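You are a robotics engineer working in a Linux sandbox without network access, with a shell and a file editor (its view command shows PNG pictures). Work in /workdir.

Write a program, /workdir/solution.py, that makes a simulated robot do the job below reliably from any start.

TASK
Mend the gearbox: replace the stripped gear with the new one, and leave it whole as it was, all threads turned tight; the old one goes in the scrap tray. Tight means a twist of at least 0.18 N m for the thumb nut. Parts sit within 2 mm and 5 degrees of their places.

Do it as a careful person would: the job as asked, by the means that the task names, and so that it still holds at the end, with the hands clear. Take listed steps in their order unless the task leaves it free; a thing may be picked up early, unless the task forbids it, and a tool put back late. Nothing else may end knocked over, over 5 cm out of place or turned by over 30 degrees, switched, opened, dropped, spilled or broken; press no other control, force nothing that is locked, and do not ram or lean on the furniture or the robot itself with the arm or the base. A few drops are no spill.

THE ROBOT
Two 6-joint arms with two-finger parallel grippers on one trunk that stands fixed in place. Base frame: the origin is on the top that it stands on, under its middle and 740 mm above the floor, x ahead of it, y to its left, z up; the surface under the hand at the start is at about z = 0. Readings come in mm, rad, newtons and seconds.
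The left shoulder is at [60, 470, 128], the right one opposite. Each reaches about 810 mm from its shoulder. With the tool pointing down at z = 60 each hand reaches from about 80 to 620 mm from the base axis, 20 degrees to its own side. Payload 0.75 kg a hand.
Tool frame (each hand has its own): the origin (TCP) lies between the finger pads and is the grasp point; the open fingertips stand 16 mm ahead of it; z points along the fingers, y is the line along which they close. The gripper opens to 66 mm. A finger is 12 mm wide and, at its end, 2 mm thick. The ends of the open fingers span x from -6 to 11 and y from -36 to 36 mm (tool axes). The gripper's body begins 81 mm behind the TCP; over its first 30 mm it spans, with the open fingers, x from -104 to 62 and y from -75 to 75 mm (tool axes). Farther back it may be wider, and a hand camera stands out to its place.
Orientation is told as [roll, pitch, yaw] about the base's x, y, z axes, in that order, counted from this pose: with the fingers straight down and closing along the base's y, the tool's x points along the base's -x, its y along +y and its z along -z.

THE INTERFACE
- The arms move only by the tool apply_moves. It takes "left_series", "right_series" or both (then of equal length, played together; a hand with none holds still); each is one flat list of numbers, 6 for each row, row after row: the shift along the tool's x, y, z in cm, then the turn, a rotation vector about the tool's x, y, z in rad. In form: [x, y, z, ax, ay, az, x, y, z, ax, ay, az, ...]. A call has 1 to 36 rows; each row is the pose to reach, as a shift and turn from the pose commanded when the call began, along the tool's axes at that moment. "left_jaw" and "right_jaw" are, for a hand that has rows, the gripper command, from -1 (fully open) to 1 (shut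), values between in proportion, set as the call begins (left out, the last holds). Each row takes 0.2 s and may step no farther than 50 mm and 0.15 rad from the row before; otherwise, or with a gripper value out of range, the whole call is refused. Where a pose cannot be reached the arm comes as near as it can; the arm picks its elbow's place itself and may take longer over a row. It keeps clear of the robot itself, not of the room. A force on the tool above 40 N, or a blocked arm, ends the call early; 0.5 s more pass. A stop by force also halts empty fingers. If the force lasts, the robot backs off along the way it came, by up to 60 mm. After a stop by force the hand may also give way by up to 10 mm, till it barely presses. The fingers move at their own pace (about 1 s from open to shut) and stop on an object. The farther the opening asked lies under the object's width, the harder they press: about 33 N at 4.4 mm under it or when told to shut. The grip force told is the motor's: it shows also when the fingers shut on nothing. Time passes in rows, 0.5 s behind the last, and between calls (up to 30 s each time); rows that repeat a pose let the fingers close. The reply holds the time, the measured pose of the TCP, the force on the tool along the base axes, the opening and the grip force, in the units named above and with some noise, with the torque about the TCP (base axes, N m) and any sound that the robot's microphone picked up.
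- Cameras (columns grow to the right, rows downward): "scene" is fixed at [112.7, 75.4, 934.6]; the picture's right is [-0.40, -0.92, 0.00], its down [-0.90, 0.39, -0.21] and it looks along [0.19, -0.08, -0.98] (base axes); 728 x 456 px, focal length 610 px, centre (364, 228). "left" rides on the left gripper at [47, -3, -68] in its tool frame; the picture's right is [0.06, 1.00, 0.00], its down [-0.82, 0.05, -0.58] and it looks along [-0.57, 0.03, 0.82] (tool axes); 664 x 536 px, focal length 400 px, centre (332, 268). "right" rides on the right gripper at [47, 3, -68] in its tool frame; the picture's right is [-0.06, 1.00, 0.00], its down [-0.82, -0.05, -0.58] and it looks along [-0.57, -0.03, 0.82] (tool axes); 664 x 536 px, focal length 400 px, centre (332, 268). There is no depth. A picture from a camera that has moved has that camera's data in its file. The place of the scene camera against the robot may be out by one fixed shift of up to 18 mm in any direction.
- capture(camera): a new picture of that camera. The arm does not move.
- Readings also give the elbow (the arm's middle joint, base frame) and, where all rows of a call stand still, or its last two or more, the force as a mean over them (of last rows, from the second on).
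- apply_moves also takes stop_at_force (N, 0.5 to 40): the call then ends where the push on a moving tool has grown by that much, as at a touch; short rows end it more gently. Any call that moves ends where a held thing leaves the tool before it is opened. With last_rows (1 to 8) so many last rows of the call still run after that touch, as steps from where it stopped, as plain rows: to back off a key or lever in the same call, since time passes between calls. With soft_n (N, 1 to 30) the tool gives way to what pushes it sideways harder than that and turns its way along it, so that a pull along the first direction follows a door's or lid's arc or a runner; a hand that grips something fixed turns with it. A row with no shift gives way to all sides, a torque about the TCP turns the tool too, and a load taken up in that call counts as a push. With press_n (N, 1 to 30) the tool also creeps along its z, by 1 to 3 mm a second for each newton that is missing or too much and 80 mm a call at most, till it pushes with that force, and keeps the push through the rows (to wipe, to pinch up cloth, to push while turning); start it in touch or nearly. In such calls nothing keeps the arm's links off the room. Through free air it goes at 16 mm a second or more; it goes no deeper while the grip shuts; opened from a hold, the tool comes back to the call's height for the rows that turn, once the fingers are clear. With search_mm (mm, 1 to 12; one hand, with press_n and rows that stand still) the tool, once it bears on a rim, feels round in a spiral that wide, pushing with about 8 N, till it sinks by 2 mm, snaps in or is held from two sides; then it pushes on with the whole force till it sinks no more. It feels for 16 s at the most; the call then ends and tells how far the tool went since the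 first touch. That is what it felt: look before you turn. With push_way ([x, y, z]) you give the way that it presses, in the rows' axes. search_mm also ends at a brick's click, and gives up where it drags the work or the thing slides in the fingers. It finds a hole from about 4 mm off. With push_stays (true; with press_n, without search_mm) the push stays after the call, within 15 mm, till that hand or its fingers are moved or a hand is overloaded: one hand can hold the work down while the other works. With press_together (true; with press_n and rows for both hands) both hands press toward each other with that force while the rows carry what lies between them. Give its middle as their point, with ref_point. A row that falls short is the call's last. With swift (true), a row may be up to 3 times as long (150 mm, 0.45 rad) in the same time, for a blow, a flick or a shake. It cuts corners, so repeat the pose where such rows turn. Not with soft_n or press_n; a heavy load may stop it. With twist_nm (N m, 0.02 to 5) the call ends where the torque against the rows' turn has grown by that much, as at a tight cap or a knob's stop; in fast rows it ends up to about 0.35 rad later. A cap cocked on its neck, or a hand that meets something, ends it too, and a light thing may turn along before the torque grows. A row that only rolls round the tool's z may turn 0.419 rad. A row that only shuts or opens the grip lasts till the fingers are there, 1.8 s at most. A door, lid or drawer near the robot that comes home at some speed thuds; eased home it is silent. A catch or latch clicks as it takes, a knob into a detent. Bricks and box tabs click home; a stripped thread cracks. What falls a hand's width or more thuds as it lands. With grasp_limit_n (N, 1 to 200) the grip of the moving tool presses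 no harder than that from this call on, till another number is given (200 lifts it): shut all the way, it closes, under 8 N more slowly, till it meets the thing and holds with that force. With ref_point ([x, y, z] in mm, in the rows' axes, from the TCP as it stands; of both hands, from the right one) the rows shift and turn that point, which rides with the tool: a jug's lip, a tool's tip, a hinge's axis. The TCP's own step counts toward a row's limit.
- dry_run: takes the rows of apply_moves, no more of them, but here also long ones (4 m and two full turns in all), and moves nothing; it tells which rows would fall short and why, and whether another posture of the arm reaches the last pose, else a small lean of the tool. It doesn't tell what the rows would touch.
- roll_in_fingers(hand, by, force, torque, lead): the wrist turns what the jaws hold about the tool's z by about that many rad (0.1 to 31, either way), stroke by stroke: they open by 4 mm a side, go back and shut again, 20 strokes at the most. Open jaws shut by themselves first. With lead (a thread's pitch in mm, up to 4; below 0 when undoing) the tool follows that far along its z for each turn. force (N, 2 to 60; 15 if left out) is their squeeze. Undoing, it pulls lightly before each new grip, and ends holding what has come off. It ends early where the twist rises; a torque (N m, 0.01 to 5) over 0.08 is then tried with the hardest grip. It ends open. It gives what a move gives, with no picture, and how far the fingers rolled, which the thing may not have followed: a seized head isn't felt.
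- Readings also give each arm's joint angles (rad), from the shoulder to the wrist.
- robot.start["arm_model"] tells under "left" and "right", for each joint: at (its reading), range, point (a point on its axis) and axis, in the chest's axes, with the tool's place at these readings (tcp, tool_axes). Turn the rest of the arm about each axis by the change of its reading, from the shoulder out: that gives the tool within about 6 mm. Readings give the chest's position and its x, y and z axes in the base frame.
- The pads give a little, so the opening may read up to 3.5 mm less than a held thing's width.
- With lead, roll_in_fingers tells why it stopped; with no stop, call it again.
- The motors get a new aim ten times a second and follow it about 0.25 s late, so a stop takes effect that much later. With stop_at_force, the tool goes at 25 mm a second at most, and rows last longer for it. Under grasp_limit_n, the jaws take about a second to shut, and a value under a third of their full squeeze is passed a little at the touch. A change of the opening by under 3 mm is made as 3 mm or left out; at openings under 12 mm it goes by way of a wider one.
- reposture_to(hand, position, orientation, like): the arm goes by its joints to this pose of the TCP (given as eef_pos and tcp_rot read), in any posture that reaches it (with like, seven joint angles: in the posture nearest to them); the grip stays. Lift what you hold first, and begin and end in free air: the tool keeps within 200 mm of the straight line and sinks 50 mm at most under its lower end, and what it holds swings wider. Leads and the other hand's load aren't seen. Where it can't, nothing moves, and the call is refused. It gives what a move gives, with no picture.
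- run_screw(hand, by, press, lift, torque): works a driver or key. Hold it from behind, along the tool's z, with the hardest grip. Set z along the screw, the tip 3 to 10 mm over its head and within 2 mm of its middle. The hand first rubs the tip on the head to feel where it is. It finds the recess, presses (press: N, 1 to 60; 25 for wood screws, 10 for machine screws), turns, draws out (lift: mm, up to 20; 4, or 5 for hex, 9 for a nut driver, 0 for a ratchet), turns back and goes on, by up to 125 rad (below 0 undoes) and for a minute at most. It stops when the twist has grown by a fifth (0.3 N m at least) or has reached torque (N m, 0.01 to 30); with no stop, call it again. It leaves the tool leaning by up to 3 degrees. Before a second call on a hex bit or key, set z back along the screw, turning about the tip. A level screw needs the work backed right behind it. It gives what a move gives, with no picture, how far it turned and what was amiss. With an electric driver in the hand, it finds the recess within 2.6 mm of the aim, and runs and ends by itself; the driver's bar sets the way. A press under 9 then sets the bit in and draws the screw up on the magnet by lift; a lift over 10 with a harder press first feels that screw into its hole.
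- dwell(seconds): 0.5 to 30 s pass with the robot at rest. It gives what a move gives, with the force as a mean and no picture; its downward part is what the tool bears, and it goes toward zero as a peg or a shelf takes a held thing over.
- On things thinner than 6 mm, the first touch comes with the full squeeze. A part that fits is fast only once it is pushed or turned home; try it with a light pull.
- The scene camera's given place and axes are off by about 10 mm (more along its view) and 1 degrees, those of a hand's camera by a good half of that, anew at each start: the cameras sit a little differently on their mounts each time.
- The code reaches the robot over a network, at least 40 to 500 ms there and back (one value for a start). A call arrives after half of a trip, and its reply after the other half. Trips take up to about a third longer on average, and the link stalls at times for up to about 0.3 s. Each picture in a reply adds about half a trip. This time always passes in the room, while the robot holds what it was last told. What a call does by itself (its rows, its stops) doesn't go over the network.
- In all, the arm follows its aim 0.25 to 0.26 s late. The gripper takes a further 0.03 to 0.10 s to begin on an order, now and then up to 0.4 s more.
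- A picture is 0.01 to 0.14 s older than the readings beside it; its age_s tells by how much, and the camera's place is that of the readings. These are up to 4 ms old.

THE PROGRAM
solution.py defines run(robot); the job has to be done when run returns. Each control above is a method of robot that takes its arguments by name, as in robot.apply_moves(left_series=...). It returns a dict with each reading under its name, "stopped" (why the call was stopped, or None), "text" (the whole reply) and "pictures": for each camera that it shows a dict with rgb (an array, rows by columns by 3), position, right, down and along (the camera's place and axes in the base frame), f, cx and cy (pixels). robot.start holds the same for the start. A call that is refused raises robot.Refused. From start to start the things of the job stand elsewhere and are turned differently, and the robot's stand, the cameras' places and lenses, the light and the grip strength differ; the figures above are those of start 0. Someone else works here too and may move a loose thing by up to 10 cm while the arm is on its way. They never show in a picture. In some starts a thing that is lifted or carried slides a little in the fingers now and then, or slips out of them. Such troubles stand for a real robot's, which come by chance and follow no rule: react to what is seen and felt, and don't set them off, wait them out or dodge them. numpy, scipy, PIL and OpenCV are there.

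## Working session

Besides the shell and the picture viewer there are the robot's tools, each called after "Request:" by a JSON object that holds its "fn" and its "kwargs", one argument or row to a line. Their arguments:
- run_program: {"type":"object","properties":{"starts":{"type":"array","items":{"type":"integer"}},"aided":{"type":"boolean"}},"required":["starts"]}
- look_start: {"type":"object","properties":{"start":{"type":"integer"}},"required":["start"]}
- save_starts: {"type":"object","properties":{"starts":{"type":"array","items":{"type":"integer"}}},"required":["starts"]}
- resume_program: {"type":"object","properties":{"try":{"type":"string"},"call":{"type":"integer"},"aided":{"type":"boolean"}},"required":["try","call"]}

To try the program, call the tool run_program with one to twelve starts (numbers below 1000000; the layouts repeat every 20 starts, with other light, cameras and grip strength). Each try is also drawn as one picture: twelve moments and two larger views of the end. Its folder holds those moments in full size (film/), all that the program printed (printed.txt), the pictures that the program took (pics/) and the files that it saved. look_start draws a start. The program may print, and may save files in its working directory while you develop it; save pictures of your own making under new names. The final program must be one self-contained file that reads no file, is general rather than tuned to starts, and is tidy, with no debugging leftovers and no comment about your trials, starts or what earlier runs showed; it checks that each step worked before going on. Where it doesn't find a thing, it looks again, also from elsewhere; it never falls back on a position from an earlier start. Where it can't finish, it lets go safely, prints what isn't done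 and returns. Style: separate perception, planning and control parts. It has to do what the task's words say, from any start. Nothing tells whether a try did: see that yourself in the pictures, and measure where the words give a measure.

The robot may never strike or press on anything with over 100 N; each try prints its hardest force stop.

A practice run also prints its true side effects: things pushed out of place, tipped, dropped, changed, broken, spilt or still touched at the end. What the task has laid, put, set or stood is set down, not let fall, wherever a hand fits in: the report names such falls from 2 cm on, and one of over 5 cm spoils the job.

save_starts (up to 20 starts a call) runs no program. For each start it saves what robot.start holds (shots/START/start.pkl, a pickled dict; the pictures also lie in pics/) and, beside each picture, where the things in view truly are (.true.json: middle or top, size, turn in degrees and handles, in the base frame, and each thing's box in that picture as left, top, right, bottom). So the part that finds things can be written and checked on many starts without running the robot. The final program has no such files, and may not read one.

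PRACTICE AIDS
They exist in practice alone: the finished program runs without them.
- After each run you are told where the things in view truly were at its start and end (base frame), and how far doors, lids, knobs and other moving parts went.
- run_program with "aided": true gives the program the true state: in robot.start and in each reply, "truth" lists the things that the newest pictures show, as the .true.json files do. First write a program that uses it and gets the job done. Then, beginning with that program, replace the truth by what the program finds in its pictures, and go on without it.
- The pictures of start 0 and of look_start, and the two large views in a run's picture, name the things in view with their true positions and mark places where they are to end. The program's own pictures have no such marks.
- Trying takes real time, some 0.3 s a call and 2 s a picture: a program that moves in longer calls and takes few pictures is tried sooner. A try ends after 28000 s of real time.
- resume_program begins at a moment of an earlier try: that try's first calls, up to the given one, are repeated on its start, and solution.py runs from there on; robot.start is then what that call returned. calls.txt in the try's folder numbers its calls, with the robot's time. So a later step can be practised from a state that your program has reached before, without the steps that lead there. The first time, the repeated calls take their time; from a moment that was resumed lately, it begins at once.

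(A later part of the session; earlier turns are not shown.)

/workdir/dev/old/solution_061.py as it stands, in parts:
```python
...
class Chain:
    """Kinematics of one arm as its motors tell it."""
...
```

Request:
{"fn": "run_program", "kwargs": {
  "starts": [624,625,626,627,628,629,630,631,638,649,658,671]
}}

```text
start 624: the program ran to its end; ended at 1610 s after 914 calls; force stops 0; side effects: none; picture: runs/061_start624/film.png
truly, at the start (base frame, mm): gearbox housing middle [381.0, -17.0, 58.0], turned -102.0 degrees; new gear middle [353.0, 188.0, 24.0], turned 133.0 degrees; blue gear middle [367.0, -4.0, 65.0], turned -102.0 degrees; red gear middle [359.0, -42.0, 73.0], turned -102.0 degrees; bridge bar middle [367.0, -4.0, 89.0], turned -102.0 degrees; thumb nut middle [386.0, 88.0, 100.0], turned -102.0 degrees; thumb nut middle [348.0, -96.0, 100.0], turned -102.0 degrees; stripped gear middle [375.0, 34.0, 57.0], turned -102.0 degrees; scrap top [385.0, -257.0, 14.0], turned -89.0 degrees; repair board middle [380.0, 11.0, 9.0], turned -89.0 degrees; scrap tray middle [385.0, -257.0, 23.0], turned -89.0 degrees; gearbox leaflet middle [656.0, 24.0, 133.0], turned -90.0 degrees
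truly, at the end (base frame, mm): gearbox housing middle [381.0, -17.0, 58.0], turned -102.0 degrees; new gear middle [375.0, 34.0, 57.0], turned 77.0 degrees; blue gear middle [367.0, -4.0, 65.0], turned -105.0 degrees; red gear middle [359.0, -42.0, 73.0], turned -104.0 degrees; bridge bar middle [367.0, -4.0, 89.0], turned -102.0 degrees; thumb nut middle [386.0, 88.0, 100.0], turned 162.0 degrees; thumb nut middle [348.0, -96.0, 100.0], turned -152.0 degrees; stripped gear middle [386.0, -256.0, 24.0], turned -138.0 degrees; scrap top [385.0, -257.0, 14.0], turned -89.0 degrees; orange club t-shirt middle [400.0, 513.0, 39.0], its own corners (two of the hem, then the upper outer ends) [[404.0, 594.0, 6.0], [423.0, 518.0, 5.0], [301.0, 497.0, 5.0], [473.0, 574.0, 7.0]], the middle of its top edge [347.0, 421.0, 6.0], 17% lying open; scrap tray middle [385.0, -257.0, 23.0], turned -89.0 degrees; laundry tub middle [390.0, 522.0, 45.0], turned -180.0 degrees; duster middle [425.0, -521.0, 16.0], its own corners [[347.0, -571.0, 1.0], [319.0, -494.0, 10.0], [513.0, -511.0, 1.0], [427.0, -610.0, 4.0]], 30% lying open
Setback: the bar does not go on.
The left nut is tight: it took 0.29 N m.
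Setback: the right nut has been moved.
The right nut is tight: it took 0.30 N m.

start 625: the program ran to its end; ended at 1296 s after 750 calls; force stops 0; side effects: none; picture: runs/061_start625/film.png
truly, at the start (base frame, mm): gearbox housing middle [276.0, 66.0, 58.0], turned -104.0 degrees; new gear middle [280.0, 346.0, 20.0], turned -111.0 degrees; blue gear middle [263.0, 79.0, 65.0], turned -104.0 degrees; red gear middle [253.0, 42.0, 73.0], turned -104.0 degrees; bridge bar middle [263.0, 79.0, 89.0], turned -104.0 degrees; thumb nut middle [286.0, 171.0, 100.0], turned -104.0 degrees; thumb nut middle [239.0, -12.0, 100.0], turned -104.0 degrees; stripped gear middle [272.0, 117.0, 57.0], turned -104.0 degrees; scrap top [304.0, -200.0, 14.0], turned -91.0 degrees; scrap tray middle [304.0, -200.0, 23.0], turned -91.0 degrees; repair board middle [311.0, 68.0, 9.0], turned -91.0 degrees; gearbox leaflet middle [586.0, 58.0, 133.0], turned -93.0 degrees; orange club t-shirt middle [350.0, 563.0, 39.0], its own corners (two of the hem, then the upper outer ends) [[355.0, 644.0, 6.0], [373.0, 568.0, 5.0], [252.0, 547.0, 5.0], [423.0, 624.0, 7.0]], the middle of its top edge [298.0, 471.0, 6.0], 17% lying open; laundry tub middle [340.0, 572.0, 45.0], turned 180.0 degrees
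truly, at the end (base frame, mm): gearbox housing middle [276.0, 65.0, 58.0], turned -104.0 degrees; new gear middle [272.0, 117.0, 57.0], turned 166.0 degrees; blue gear middle [263.0, 79.0, 65.0], turned -85.0 degrees; red gear middle [253.0, 41.0, 73.0], turned -108.0 degrees; bridge bar middle [262.0, 78.0, 89.0], turned -105.0 degrees; thumb nut middle [286.0, 170.0, 100.0], turned 160.0 degrees; thumb nut middle [239.0, -12.0, 100.0], turned 171.0 degrees; stripped gear middle [306.0, -199.0, 24.0], turned -138.0 degrees; scrap top [304.0, -199.0, 14.0], turned -91.0 degrees; duster middle [374.0, -471.0, 16.0], its own corners [[296.0, -521.0, 1.0], [269.0, -445.0, 10.0], [463.0, -461.0, 1.0], [377.0, -560.0, 4.0]], 30% lying open; orange club t-shirt middle [350.0, 563.0, 39.0], its own corners (two of the hem, then the upper outer ends) [[355.0, 644.0, 6.0], [373.0, 568.0, 5.0], [252.0, 547.0, 5.0], [423.0, 624.0, 7.0]], the middle of its top edge [298.0, 471.0, 6.0], 17% lying open; scrap tray middle [304.0, -199.0, 23.0], turned -91.0 degrees; laundry tub middle [340.0, 572.0, 45.0], turned 180.0 degrees; repair board middle [311.0, 68.0, 9.0], turned -91.0 degrees
The left nut is tight: it took 0.30 N m.
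The right nut is tight: it took 0.32 N m.

start 626: the program ran to its end; ended at 1134 s after 702 calls; force stops 0; side effects: none; picture: runs/061_start626/film.png
truly, at the start (base frame, mm): gearbox housing middle [349.0, 84.0, 58.0], turned -86.0 degrees; new gear middle [285.0, 346.0, 20.0], turned 165.0 degrees; blue gear middle [331.0, 94.0, 65.0], turned -86.0 degrees; red gear middle [334.0, 55.0, 73.0], turned -86.0 degrees; bridge bar middle [332.0, 93.0, 89.0], turned -86.0 degrees; thumb nut middle [326.0, 187.0, 100.0], turned -86.0 degrees; thumb nut middle [337.0, 0.0, 100.0], turned -86.0 degrees; stripped gear middle [329.0, 132.0, 57.0], turned -86.0 degrees; scrap top [312.0, -187.0, 14.0], turned -91.0 degrees; scrap tray middle [312.0, -187.0, 23.0], turned -91.0 degrees; repair board middle [319.0, 81.0, 9.0], turned -91.0 degrees; gearbox leaflet middle [594.0, 133.0, 133.0], turned -94.0 degrees; duster middle [375.0, -421.0, 16.0], its own corners [[297.0, -471.0, 1.0], [269.0, -394.0, 10.0], [463.0, -411.0, 1.0], [377.0, -510.0, 4.0]], 30% lying open; switch box middle [705.0, 156.0, 444.0], turned -88.0 degrees; laundry tub middle [340.0, 622.0, 45.0], turned -180.0 degrees; fuse box middle [705.0, 44.0, 444.0], turned -92.0 degrees
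truly, at the end (base frame, mm): gearbox housing middle [349.0, 85.0, 58.0], turned -86.0 degrees; new gear middle [329.0, 132.0, 57.0], turned 101.0 degrees; blue gear middle [332.0, 93.0, 65.0], turned -90.0 degrees; red gear middle [334.0, 55.0, 73.0], turned -89.0 degrees; bridge bar middle [332.0, 94.0, 89.0], turned -87.0 degrees; thumb nut middle [326.0, 187.0, 100.0], turned -175.0 degrees; thumb nut middle [337.0, 0.0, 100.0], turned -131.0 degrees; stripped gear middle [313.0, -186.0, 24.0], turned -92.0 degrees; scrap top [312.0, -187.0, 14.0], turned -91.0 degrees; duster middle [375.0, -421.0, 16.0], its own corners [[297.0, -471.0, 1.0], [269.0, -394.0, 10.0], [463.0, -411.0, 1.0], [377.0, -510.0, 4.0]], 30% lying open; scrap tray middle [312.0, -187.0, 23.0], turned -91.0 degrees; repair board middle [319.0, 81.0, 9.0], turned -91.0 degrees
The left nut is tight: it took 0.28 N m.
The right nut is tight: it took 0.31 N m.

start 627: the program ran to its end; ended at 1303 s after 747 calls; force stops 0; side effects: none; picture: runs/061_start627/film.png
truly, at the start (base frame, mm): gearbox housing middle [330.0, 64.0, 58.0], turned -86.0 degrees; new gear middle [287.0, 315.0, 20.0], turned 165.0 degrees; blue gear middle [313.0, 73.0, 65.0], turned -86.0 degrees; red gear middle [315.0, 34.0, 73.0], turned -86.0 degrees; bridge bar middle [313.0, 73.0, 89.0], turned -86.0 degrees; thumb nut middle [307.0, 167.0, 100.0], turned -86.0 degrees; thumb nut middle [319.0, -21.0, 100.0], turned -86.0 degrees; stripped gear middle [310.0, 112.0, 57.0], turned -86.0 degrees; scrap top [308.0, -218.0, 14.0], turned -93.0 degrees; scrap tray middle [308.0, -218.0, 23.0], turned -93.0 degrees; repair board middle [320.0, 50.0, 9.0], turned -93.0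 degrees; gearbox leaflet middle [602.0, 104.0, 133.0], turned -90.0 degrees; duster middle [375.0, -421.0, 16.0], its own corners [[297.0, -471.0, 1.0], [269.0, -394.0, 10.0], [463.0, -411.0, 1.0], [377.0, -510.0, 4.0]], 30% lying open
truly, at the end (base frame, mm): gearbox housing middle [330.0, 64.0, 58.0], turned -86.0 degrees; new gear middle [310.0, 112.0, 57.0], turned 101.0 degrees; blue gear middle [313.0, 74.0, 65.0], turned -67.0 degrees; red gear middle [315.0, 34.0, 73.0], turned -90.0 degrees; bridge bar middle [313.0, 74.0, 89.0], turned -87.0 degrees; thumb nut middle [307.0, 167.0, 100.0], turned -159.0 degrees; thumb nut middle [319.0, -20.0, 100.0], turned -107.0 degrees; stripped gear middle [309.0, -218.0, 24.0], turned 21.0 degrees; scrap top [308.0, -218.0, 14.0], turned -93.0 degrees; duster middle [375.0, -421.0, 16.0], its own corners [[297.0, -471.0, 1.0], [269.0, -394.0, 10.0], [463.0, -411.0, 1.0], [377.0, -510.0, 4.0]], 30% lying open; scrap tray middle [308.0, -218.0, 23.0], turned -93.0 degrees; laundry tub middle [340.0, 622.0, 45.0], turned -180.0 degrees; repair board middle [320.0, 50.0, 9.0], turned -93.0 degrees
The left nut is tight: it took 0.27 N m.
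The right nut is tight: it took 0.29 N m.

start 628: the program ran to its end; ended at 1350 s after 769 calls; force stops 0; side effects: none; picture: runs/061_start628/film.png
truly, at the start (base frame, mm): gearbox housing middle [403.0, 30.0, 58.0], turned -83.0 degrees; new gear middle [326.0, 271.0, 24.0], turned -166.0 degrees; blue gear middle [385.0, 38.0, 65.0], turned -83.0 degrees; red gear middle [390.0, -1.0, 73.0], turned -83.0 degrees; bridge bar middle [385.0, 38.0, 89.0], turned -83.0 degrees; thumb nut middle [374.0, 131.0, 100.0], turned -83.0 degrees; thumb nut middle [397.0, -55.0, 100.0], turned -83.0 degrees; stripped gear middle [381.0, 77.0, 57.0], turned -83.0 degrees; scrap top [374.0, -221.0, 14.0], turned -91.0 degrees; scrap tray middle [374.0, -221.0, 23.0], turned -91.0 degrees; repair board middle [379.0, 47.0, 9.0], turned -91.0 degrees; gearbox leaflet middle [640.0, 49.0, 133.0], turned -89.0 degrees; duster middle [424.0, -471.0, 16.0], its own corners [[346.0, -521.0, 1.0], [319.0, -445.0, 10.0], [513.0, -461.0, 1.0], [427.0, -560.0, 4.0]], 30% lying open
truly, at the end (base frame, mm): gearbox housing middle [403.0, 30.0, 58.0], turned -83.0 degrees; new gear middle [380.0, 77.0, 57.0], turned 133.0 degrees; blue gear middle [385.0, 38.0, 65.0], turned -86.0 degrees; red gear middle [390.0, -1.0, 73.0], turned -86.0 degrees; bridge bar middle [385.0, 38.0, 89.0], turned -83.0 degrees; thumb nut middle [374.0, 131.0, 100.0], turned 107.0 degrees; thumb nut middle [397.0, -55.0, 100.0], turned -119.0 degrees; stripped gear middle [374.0, -221.0, 24.0], turned -115.0 degrees; scrap top [374.0, -221.0, 14.0], turned -91.0 degrees; duster middle [424.0, -471.0, 16.0], its own corners [[346.0, -521.0, 1.0], [319.0, -445.0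, 10.0], [513.0, -461.0, 1.0], [427.0, -560.0, 4.0]], 30% lying open; scrap tray middle [374.0, -221.0, 23.0], turned -91.0 degrees; orange club t-shirt middle [400.0, 563.0, 39.0], its own corners (two of the hem, then the upper outer ends) [[405.0, 644.0, 6.0], [423.0, 568.0, 5.0], [302.0, 547.0, 5.0], [473.0, 624.0, 7.0]], the middle of its top edge [348.0, 471.0, 6.0], 17% lying open; laundry tub middle [390.0, 572.0, 45.0], turned 180.0 degrees; repair board middle [379.0, 47.0, 9.0], turned -91.0 degrees
The left nut is tight: it took 0.32 N m.
The right nut is tight: it took 0.33 N m.

start 629: the program ran to its end; ended at 1507 s after 772 calls; force stops 0; side effects: none; picture: runs/061_start629/film.png
truly, at the start (base frame, mm): gearbox housing middle [324.0, -116.0, 58.0], turned -115.0 degrees; new gear middle [286.0, 163.0, 20.0], turned 17.0 degrees; blue gear middle [313.0, -100.0, 65.0], turned -115.0 degrees; red gear middle [297.0, -136.0, 73.0], turned -115.0 degrees; bridge bar middle [313.0, -100.0, 89.0], turned -115.0 degrees; thumb nut middle [352.0, -15.0, 100.0], turned -115.0 degrees; thumb nut middle [274.0, -186.0, 100.0], turned -115.0 degrees; stripped gear middle [329.0, -65.0, 57.0], turned -115.0 degrees; scrap top [329.0, -344.0, 14.0], turned -89.0 degrees; orange club t-shirt middle [350.0, 463.0, 39.0], its own corners (two of the hem, then the upper outer ends) [[354.0, 544.0, 6.0], [373.0, 468.0, 5.0], [251.0, 447.0, 5.0], [423.0, 524.0, 7.0]], the middle of its top edge [297.0, 371.0, 6.0], 17% lying open; laundry tub middle [340.0, 472.0, 45.0], turned -180.0 degrees; scrap tray middle [329.0, -344.0, 23.0], turned -89.0 degrees; duster middle [375.0, -571.0, 16.0], its own corners [[297.0, -621.0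, 1.0], [269.0, -544.0, 10.0], [463.0, -561.0, 1.0], [377.0, -660.0, 4.0]], 30% lying open
truly, at the end (base frame, mm): gearbox housing middle [324.0, -116.0, 58.0], turned -115.0 degrees; new gear middle [330.0, -65.0, 57.0], turned -9.0 degrees; blue gear middle [313.0, -100.0, 65.0], turned -117.0 degrees; red gear middle [297.0, -136.0, 73.0], turned 108.0 degrees; bridge bar middle [313.0, -101.0, 89.0], turned -115.0 degrees; thumb nut middle [352.0, -15.0, 100.0], turned -164.0 degrees; thumb nut middle [274.0, -186.0, 100.0], turned 154.0 degrees; stripped gear middle [332.0, -344.0, 24.0], turned -158.0 degrees; scrap top [329.0, -344.0, 14.0], turned -89.0 degrees; orange club t-shirt middle [350.0, 463.0, 39.0], its own corners (two of the hem, then the upper outer ends) [[354.0, 544.0, 6.0], [373.0, 468.0, 5.0], [251.0, 447.0, 5.0], [423.0, 524.0, 7.0]], the middle of its top edge [297.0, 371.0, 6.0], 17% lying open; scrap tray middle [329.0, -344.0, 23.0], turned -89.0 degrees; laundry tub middle [340.0, 472.0, 45.0], turned -180.0 degrees; duster middle [375.0, -571.0, 16.0], its own corners [[297.0, -621.0, 1.0], [269.0, -544.0, 10.0], [463.0, -561.0, 1.0], [377.0, -660.0, 4.0]], 30% lying open; repair board middle [325.0, -76.0, 9.0], turned -89.0 degrees
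Setback: the part slipped out of the fingers.
Setback: the part slipped out of the fingers.
Setback: the red gear has been moved.
The left nut is tight: it took 0.27 N m.
The right nut is tight: it took 0.30 N m.

start 630: the program ran to its end; ended at 1232 s after 751 calls; force stops 0; side effects: none; picture: runs/061_start630/film.png
truly, at the start (base frame, mm): gearbox housing middle [377.0, 51.0, 58.0], turned -101.0 degrees; new gear middle [326.0, 323.0, 20.0], turned 136.0 degrees; blue gear middle [362.0, 64.0, 65.0], turned -101.0 degrees; red gear middle [355.0, 25.0, 73.0], turned -101.0 degrees; bridge bar middle [362.0, 64.0, 89.0], turned -101.0 degrees; thumb nut middle [380.0, 156.0, 100.0], turned -101.0 degrees; thumb nut middle [345.0, -29.0, 100.0], turned -101.0 degrees; stripped gear middle [370.0, 102.0, 57.0], turned -101.0 degrees; scrap top [385.0, -190.0, 14.0], turned -88.0 degrees; scrap tray middle [385.0, -190.0, 23.0], turned -88.0 degrees; repair board middle [373.0, 78.0, 9.0], turned -88.0 degrees; gearbox leaflet middle [648.0, 77.0, 133.0], turned -91.0 degrees; duster middle [425.0, -471.0, 16.0], its own corners [[347.0, -521.0, 1.0], [319.0, -444.0, 10.0], [513.0, -461.0, 1.0], [427.0, -560.0, 4.0]], 30% lying open
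truly, at the end (base frame, mm): gearbox housing middle [376.0, 51.0, 58.0], turned -101.0 degrees; new gear middle [369.0, 102.0, 57.0], turned 60.0 degrees; blue gear middle [362.0, 64.0, 65.0], turned -103.0 degrees; red gear middle [354.0, 26.0, 73.0], turned -103.0 degrees; bridge bar middle [361.0, 64.0, 89.0], turned -101.0 degrees; thumb nut middle [379.0, 156.0, 100.0], turned 149.0 degrees; thumb nut middle [345.0, -29.0, 100.0], turned 172.0 degrees; stripped gear middle [386.0, -188.0, 24.0], turned -116.0 degrees; scrap top [385.0, -190.0, 14.0], turned -88.0 degrees; duster middle [425.0, -471.0, 16.0], its own corners [[347.0, -521.0, 1.0], [319.0, -444.0, 10.0], [513.0, -461.0, 1.0], [427.0, -560.0, 4.0]], 30% lying open; orange club t-shirt middle [400.0, 563.0, 39.0], its own corners (two of the hem, then the upper outer ends) [[404.0, 644.0, 6.0], [423.0, 568.0, 5.0], [301.0, 547.0, 5.0], [473.0, 624.0, 7.0]], the middle of its top edge [347.0, 471.0, 6.0], 17% lying open; scrap tray middle [385.0, -190.0, 23.0], turned -88.0 degrees; laundry tub middle [390.0, 572.0, 45.0], turned -180.0 degrees; repair board middle [373.0, 78.0, 9.0], turned -88.0 degrees
The left nut is tight: it took 0.32 N m.
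The right nut is tight: it took 0.30 N m.

start 631: the program ran to its end; ended at 1321 s after 736 calls; force stops 0; side effects: none; picture: runs/061_start631/film.png
truly, at the start (base frame, mm): gearbox housing middle [264.0, -33.0, 58.0], turned -92.0 degrees; new gear middle [170.0, 210.0, 17.0], turned 129.0 degrees; blue gear middle [247.0, -23.0, 65.0], turned -92.0 degrees; red gear middle [246.0, -62.0, 73.0], turned -92.0 degrees; bridge bar middle [247.0, -23.0, 89.0], turned -92.0 degrees; thumb nut middle [250.0, 71.0, 100.0], turned -92.0 degrees; thumb nut middle [244.0, -117.0, 100.0], turned -92.0 degrees; stripped gear middle [249.0, 16.0, 57.0], turned -92.0 degrees; scrap top [312.0, -228.0, 14.0], turned -92.0 degrees; repair board middle [321.0, 40.0, 9.0], turned -92.0 degrees; scrap tray middle [312.0, -228.0, 23.0], turned -92.0 degrees; gearbox leaflet middle [591.0, 96.0, 133.0], turned -90.0 degrees; duster middle [374.0, -471.0, 16.0], its own corners [[296.0, -521.0, 1.0], [269.0, -445.0, 10.0], [463.0, -461.0, 1.0], [377.0, -560.0, 4.0]], 30% lying open
truly, at the end (base frame, mm): gearbox housing middle [264.0, -33.0, 58.0], turned -92.0 degrees; new gear middle [248.0, 17.0, 57.0], turned 105.0 degrees; blue gear middle [248.0, -23.0, 65.0], turned -95.0 degrees; red gear middle [246.0, -61.0, 73.0], turned -95.0 degrees; bridge bar middle [248.0, -22.0, 89.0], turned -92.0 degrees; thumb nut middle [250.0, 71.0, 100.0], turned 156.0 degrees; thumb nut middle [244.0, -116.0, 100.0], turned -128.0 degrees; stripped gear middle [312.0, -229.0, 24.0], turned -136.0 degrees; scrap top [312.0, -228.0, 14.0], turned -92.0 degrees; duster middle [374.0, -471.0, 16.0], its own corners [[296.0, -521.0, 1.0], [269.0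, -445.0, 10.0], [463.0, -461.0, 1.0], [377.0, -560.0, 4.0]], 30% lying open; scrap tray middle [312.0, -228.0, 23.0], turned -92.0 degrees; orange club t-shirt middle [350.0, 563.0, 39.0], its own corners (two of the hem, then the upper outer ends) [[355.0, 644.0, 6.0], [373.0, 568.0, 5.0], [252.0, 547.0, 5.0], [423.0, 624.0, 7.0]], the middle of its top edge [298.0, 471.0, 6.0], 17% lying open; laundry tub middle [340.0, 572.0, 45.0], turned 180.0 degrees; repair board middle [321.0, 40.0, 9.0], turned -92.0 degrees
The left nut is tight: it took 0.31 N m.
The right nut is tight: it took 0.29 N m.

start 638: the program ran to its end; ended at 1427 s after 774 calls; force stops 0; side effects: none; picture: runs/061_start638/film.png
truly, at the start (base frame, mm): gearbox housing middle [320.0, -91.0, 58.0], turned -99.0 degrees; new gear middle [255.0, 206.0, 23.0], turned -28.0 degrees; blue gear middle [305.0, -78.0, 65.0], turned -99.0 degrees; red gear middle [299.0, -117.0, 73.0], turned -99.0 degrees; bridge bar middle [305.0, -78.0, 89.0], turned -99.0 degrees; thumb nut middle [320.0, 15.0, 100.0], turned -99.0 degrees; thumb nut middle [291.0, -171.0, 100.0], turned -99.0 degrees; stripped gear middle [312.0, -40.0, 57.0], turned -99.0 degrees; scrap top [332.0, -291.0, 14.0], turned -89.0 degrees; repair board middle [328.0, -23.0, 9.0], turned -89.0 degrees; scrap tray middle [332.0, -291.0, 23.0], turned -89.0 degrees; gearbox leaflet middle [601.0, -87.0, 133.0], turned -92.0 degrees; duster middle [374.0, -571.0, 16.0], its own corners [[296.0, -621.0, 1.0], [269.0, -545.0, 10.0], [463.0, -561.0, 1.0], [377.0, -660.0, 4.0]], 30% lying open; fuse box middle [705.0, -106.0, 444.0], turned -92.0 degrees
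truly, at the end (base frame, mm): gearbox housing middle [320.0, -91.0, 58.0], turned -99.0 degrees; new gear middle [312.0, -39.0, 57.0], turned -151.0 degrees; blue gear middle [306.0, -78.0, 65.0], turned 124.0 degrees; red gear middle [299.0, -116.0, 73.0], turned -109.0 degrees; bridge bar middle [306.0, -78.0, 89.0], turned -99.0 degrees; thumb nut middle [320.0, 15.0, 100.0], turned 167.0 degrees; thumb nut middle [291.0, -171.0, 100.0], turned -143.0 degrees; stripped gear middle [337.0, -290.0, 24.0], turned -158.0 degrees; scrap top [332.0, -291.0, 14.0], turned -89.0 degrees; scrap tray middle [332.0, -291.0, 23.0], turned -89.0 degrees; duster middle [374.0, -571.0, 16.0], its own corners [[296.0, -621.0, 1.0], [269.0, -545.0, 10.0], [463.0, -561.0, 1.0], [377.0, -660.0, 4.0]], 30% lying open
Setback: the part slipped out of the fingers.
The left nut is tight: it took 0.28 N m.
The right nut is tight: it took 0.31 N m.

start 649: the program ran to its end; ended at 1302 s after 760 calls; force stops 0; side effects: none; picture: runs/061_start649/film.png
truly, at the start (base frame, mm): gearbox housing middle [324.0, -116.0, 58.0], turned -115.0 degrees; new gear middle [286.0, 163.0, 20.0], turned 17.0 degrees; blue gear middle [313.0, -100.0, 65.0], turned -115.0 degrees; red gear middle [297.0, -136.0, 73.0], turned -115.0 degrees; bridge bar middle [313.0, -100.0, 89.0], turned -115.0 degrees; thumb nut middle [352.0, -15.0, 100.0], turned -115.0 degrees; thumb nut middle [274.0, -186.0, 100.0], turned -115.0 degrees; stripped gear middle [329.0, -65.0, 57.0], turned -115.0 degrees; scrap top [329.0, -344.0, 14.0], turned -89.0 degrees; orange club t-shirt middle [350.0, 463.0, 39.0], its own corners (two of the hem, then the upper outer ends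) [[354.0, 544.0, 6.0], [373.0, 468.0, 5.0], [251.0, 447.0, 5.0], [423.0, 524.0, 7.0]], the middle of its top edge [297.0, 371.0, 6.0], 17% lying open; laundry tub middle [340.0, 472.0, 45.0], turned -180.0 degrees; scrap tray middle [329.0, -344.0, 23.0], turned -89.0 degrees; repair board middle [325.0, -76.0, 9.0], turned -89.0 degrees; duster middle [375.0, -571.0, 16.0], its own corners [[297.0, -621.0, 1.0], [269.0, -544.0, 10.0], [463.0, -561.0, 1.0], [377.0, -660.0, 4.0]], 30% lying open; gearbox leaflet middle [599.0, -29.0, 133.0], turned -94.0 degrees
truly, at the end (base frame, mm): gearbox housing middle [324.0, -116.0, 58.0], turned -115.0 degrees; new gear middle [329.0, -64.0, 57.0], turned -9.0 degrees; blue gear middle [313.0, -99.0, 65.0], turned -118.0 degrees; red gear middle [297.0, -135.0, 73.0], turned -118.0 degrees; bridge bar middle [314.0, -100.0, 89.0], turned -115.0 degrees; thumb nut middle [353.0, -14.0, 100.0], turned -166.0 degrees; thumb nut middle [274.0, -185.0, 100.0], turned -146.0 degrees; stripped gear middle [329.0, -343.0, 24.0], turned -158.0 degrees; scrap top [329.0, -344.0, 14.0], turned -89.0 degrees; scrap tray middle [329.0, -344.0, 23.0], turned -89.0 degrees; orange club t-shirt middle [350.0, 463.0, 39.0], its own corners (two of the hem, then the upper outer ends) [[354.0, 544.0, 6.0], [373.0, 468.0, 5.0], [251.0, 447.0, 5.0], [423.0, 524.0, 7.0]], the middle of its top edge [297.0, 371.0, 6.0], 17% lying open; laundry tub middle [340.0, 472.0, 45.0], turned -180.0 degrees; duster middle [375.0, -571.0, 16.0], its own corners [[297.0, -621.0, 1.0], [269.0, -544.0, 10.0], [463.0, -561.0, 1.0], [377.0, -660.0, 4.0]], 30% lying open; repair board middle [325.0, -76.0, 9.0], turned -89.0 degrees
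The left nut is tight: it took 0.32 N m.
The right nut is tight: it took 0.32 N m.

start 658: the program ran to its end; ended at 1233 s after 740 calls; force stops 0; side effects: none; picture: runs/061_start658/film.png
truly, at the start (base frame, mm): gearbox housing middle [320.0, -91.0, 58.0], turned -99.0 degrees; new gear middle [255.0, 206.0, 23.0], turned -28.0 degrees; blue gear middle [305.0, -78.0, 65.0], turned -99.0 degrees; red gear middle [299.0, -117.0, 73.0], turned -99.0 degrees; bridge bar middle [305.0, -78.0, 89.0], turned -99.0 degrees; thumb nut middle [320.0, 15.0, 100.0], turned -99.0 degrees; thumb nut middle [291.0, -171.0, 100.0], turned -99.0 degrees; stripped gear middle [312.0, -40.0, 57.0], turned -99.0 degrees; scrap top [332.0, -291.0, 14.0], turned -89.0 degrees; orange club t-shirt middle [350.0, 463.0, 39.0], its own corners (two of the hem, then the upper outer ends) [[355.0, 544.0, 6.0], [373.0, 468.0, 5.0], [252.0, 447.0, 5.0], [423.0, 524.0, 7.0]], the middle of its top edge [298.0, 371.0, 6.0], 17% lying open; laundry tub middle [340.0, 472.0, 45.0], turned 180.0 degrees; scrap tray middle [332.0, -291.0, 23.0], turned -89.0 degrees; duster middle [374.0, -571.0, 16.0], its own corners [[296.0, -621.0, 1.0], [269.0, -545.0, 10.0], [463.0, -561.0, 1.0], [377.0, -660.0, 4.0]], 30% lying open; gearbox leaflet middle [601.0, -87.0, 133.0], turned -92.0 degrees; repair board middle [328.0, -23.0, 9.0], turned -89.0 degrees
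truly, at the end (base frame, mm): gearbox housing middle [321.0, -91.0, 58.0], turned -99.0 degrees; new gear middle [312.0, -40.0, 57.0], turned -83.0 degrees; blue gear middle [306.0, -78.0, 65.0], turned -102.0 degrees; red gear middle [300.0, -117.0, 73.0], turned -102.0 degrees; bridge bar middle [306.0, -78.0, 89.0], turned -99.0 degrees; thumb nut middle [321.0, 15.0, 100.0], turned 150.0 degrees; thumb nut middle [291.0, -171.0, 100.0], turned -127.0 degrees; stripped gear middle [333.0, -290.0, 24.0], turned -157.0 degrees; scrap top [332.0, -291.0, 14.0], turned -89.0 degrees; orange club t-shirt middle [350.0, 463.0, 39.0], its own corners (two of the hem, then the upper outer ends) [[355.0, 544.0, 6.0], [373.0, 468.0, 5.0], [252.0, 447.0, 5.0], [423.0, 524.0, 7.0]], the middle of its top edge [298.0, 371.0, 6.0], 17% lying open; laundry tub middle [340.0, 472.0, 45.0], turned 180.0 degrees; scrap tray middle [332.0, -291.0, 23.0], turned -89.0 degrees; duster middle [374.0, -571.0, 16.0], its own corners [[296.0, -621.0, 1.0], [269.0, -545.0, 10.0], [463.0, -561.0, 1.0], [377.0, -660.0, 4.0]], 30% lying open
The left nut is tight: it took 0.29 N m.
The right nut is tight: it took 0.29 N m.

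start 671: the program ran to its end; ended at 1180 s after 687 calls; force stops 0; side effects: none; picture: runs/061_start671/film.png
truly, at the start (base frame, mm): gearbox housing middle [264.0, -33.0, 58.0], turned -92.0 degrees; new gear middle [170.0, 210.0, 17.0], turned 129.0 degrees; blue gear middle [247.0, -23.0, 65.0], turned -92.0 degrees; red gear middle [246.0, -62.0, 73.0], turned -92.0 degrees; bridge bar middle [247.0, -23.0, 89.0], turned -92.0 degrees; thumb nut middle [250.0, 71.0, 100.0], turned -92.0 degrees; thumb nut middle [244.0, -117.0, 100.0], turned -92.0 degrees; stripped gear middle [249.0, 16.0, 57.0], turned -92.0 degrees; scrap top [312.0, -228.0, 14.0], turned -92.0 degrees; repair board middle [321.0, 40.0, 9.0], turned -92.0 degrees; scrap tray middle [312.0, -228.0, 23.0], turned -92.0 degrees; gearbox leaflet middle [591.0, 96.0, 133.0], turned -90.0 degrees; duster middle [374.0, -471.0, 16.0], its own corners [[296.0, -521.0, 1.0], [269.0, -445.0, 10.0], [463.0, -461.0, 1.0], [377.0, -560.0, 4.0]], 30% lying open; switch box middle [705.0, 106.0, 444.0], turned -88.0 degrees; fuse box middle [705.0, -6.0, 444.0], turned -92.0 degrees; spacer box middle [705.0, 218.0, 444.0], turned -91.0 degrees
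truly, at the end (base frame, mm): gearbox housing middle [264.0, -34.0, 58.0], turned -92.0 degrees; new gear middle [249.0, 16.0, 57.0], turned 129.0 degrees; blue gear middle [247.0, -24.0, 65.0], turned -95.0 degrees; red gear middle [246.0, -62.0, 73.0], turned -95.0 degrees; bridge bar middle [247.0, -24.0, 89.0], turned -92.0 degrees; thumb nut middle [251.0, 71.0, 100.0], turned 155.0 degrees; thumb nut middle [244.0, -117.0, 100.0], turned -136.0 degrees; stripped gear middle [314.0, -227.0, 24.0], turned -136.0 degrees; scrap top [312.0, -228.0, 14.0], turned -92.0 degrees; duster middle [374.0, -471.0, 16.0], its own corners [[296.0, -521.0, 1.0], [269.0, -445.0, 10.0], [463.0, -461.0, 1.0], [377.0, -560.0, 4.0]], 30% lying open; scrap tray middle [312.0, -228.0, 23.0], turned -92.0 degrees; orange club t-shirt middle [350.0, 563.0, 39.0], its own corners (two of the hem, then the upper outer ends) [[355.0, 644.0, 6.0], [373.0, 568.0, 5.0], [252.0, 547.0, 5.0], [423.0, 624.0, 7.0]], the middle of its top edge [298.0, 471.0, 6.0], 17% lying open; laundry tub middle [340.0, 572.0, 45.0], turned 180.0 degrees; repair board middle [321.0, 39.0, 9.0], turned -92.0 degrees
The left nut is tight: it took 0.29 N m.
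Setback: the right nut has been moved.
The right nut is tight: it took 0.29 N m.
```

View /workdir/runs/061_start624/film.png

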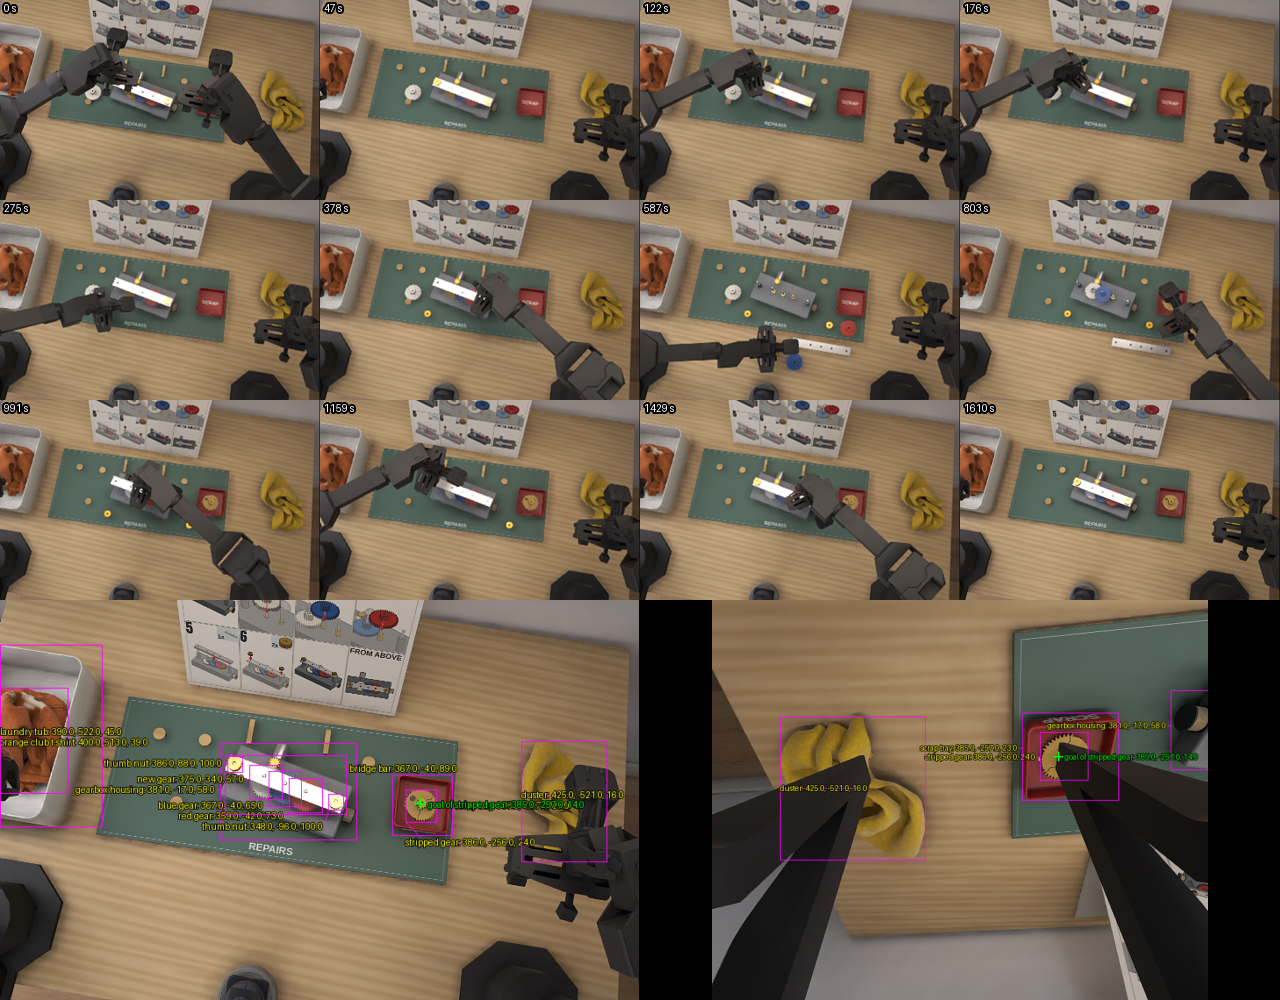

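View /workdir/runs/061_start629/film.png

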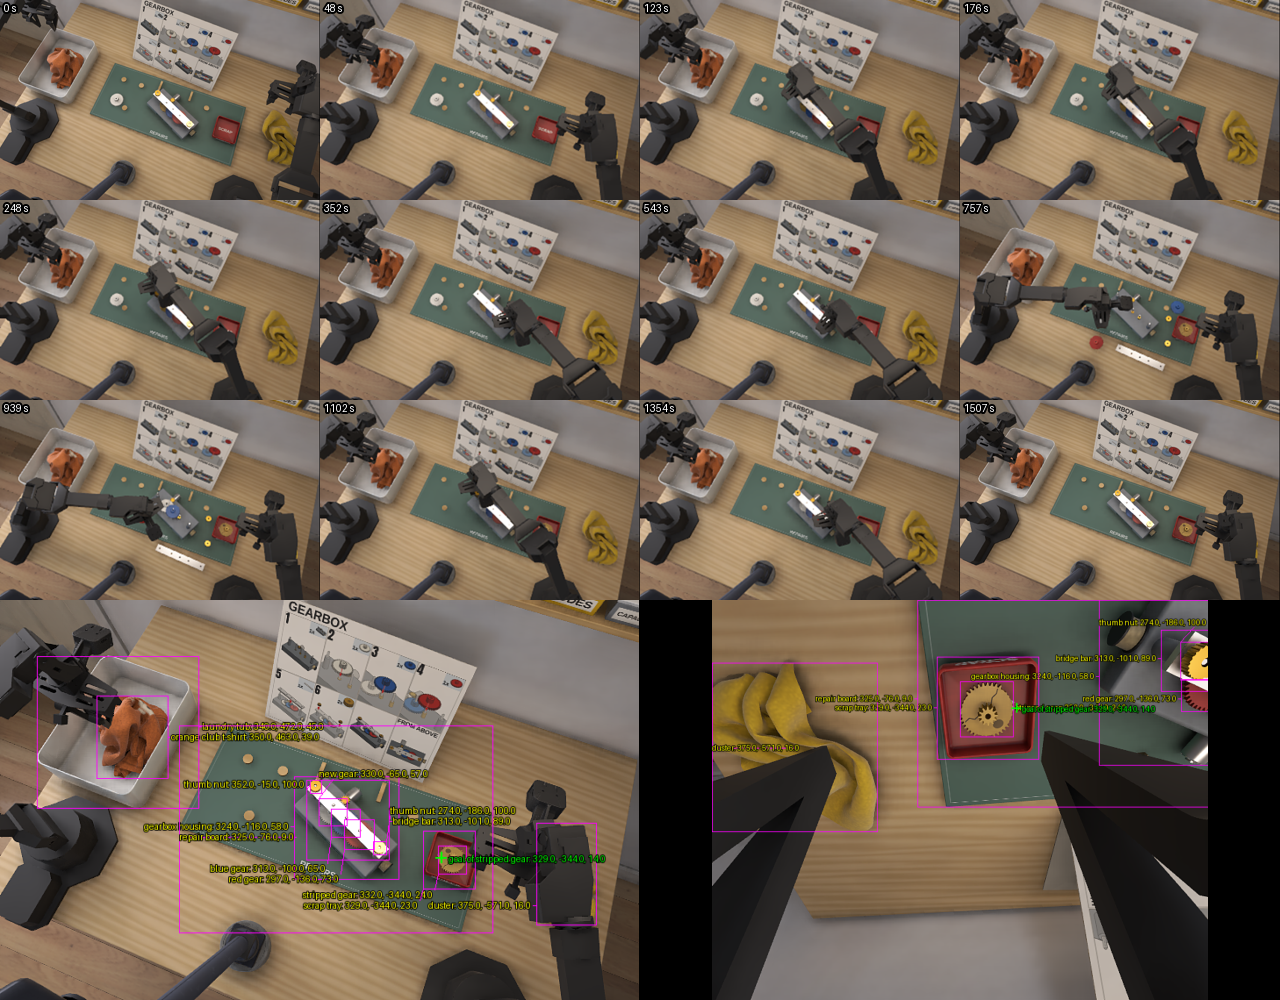

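```bash
cd /workdir; md5sum solution.py runs/061_start624/solution.py; cat runs/061_start*/printed.txt | grep -o 'took [0-9.]*' | sort | uniq -c; grep -c Setback runs/061_start*/printed.txt; grep -nE "open\(|pickle|import os|truth|\.json|#.*(start [0-9]|trial|run [0-9])" solution.py; python3 -m pyflakes solution.py 2>&1 | head -3
```

```text
0deb3a66c5049a88f9a3288744e31dc5  solution.py
0deb3a66c5049a88f9a3288744e31dc5  runs/061_start624/solution.py
      2 took 0.27
      2 took 0.28
      7 took 0.29
      4 took 0.30
      3 took 0.31
      5 took 0.32
      1 took 0.33
runs/061_start624/printed.txt:2
runs/061_start625/printed.txt:0
runs/061_start626/printed.txt:0
runs/061_start627/printed.txt:0
runs/061_start628/printed.txt:0
runs/061_start629/printed.txt:3
runs/061_start630/printed.txt:0
runs/061_start631/printed.txt:0
runs/061_start638/printed.txt:1
runs/061_start649/printed.txt:0
runs/061_start658/printed.txt:0
runs/061_start671/printed.txt:1
python3.13: No module named pyflakes
```

```bash
cd /workdir; cp -r src dev/old/src_061
```

```text
(no output)
```

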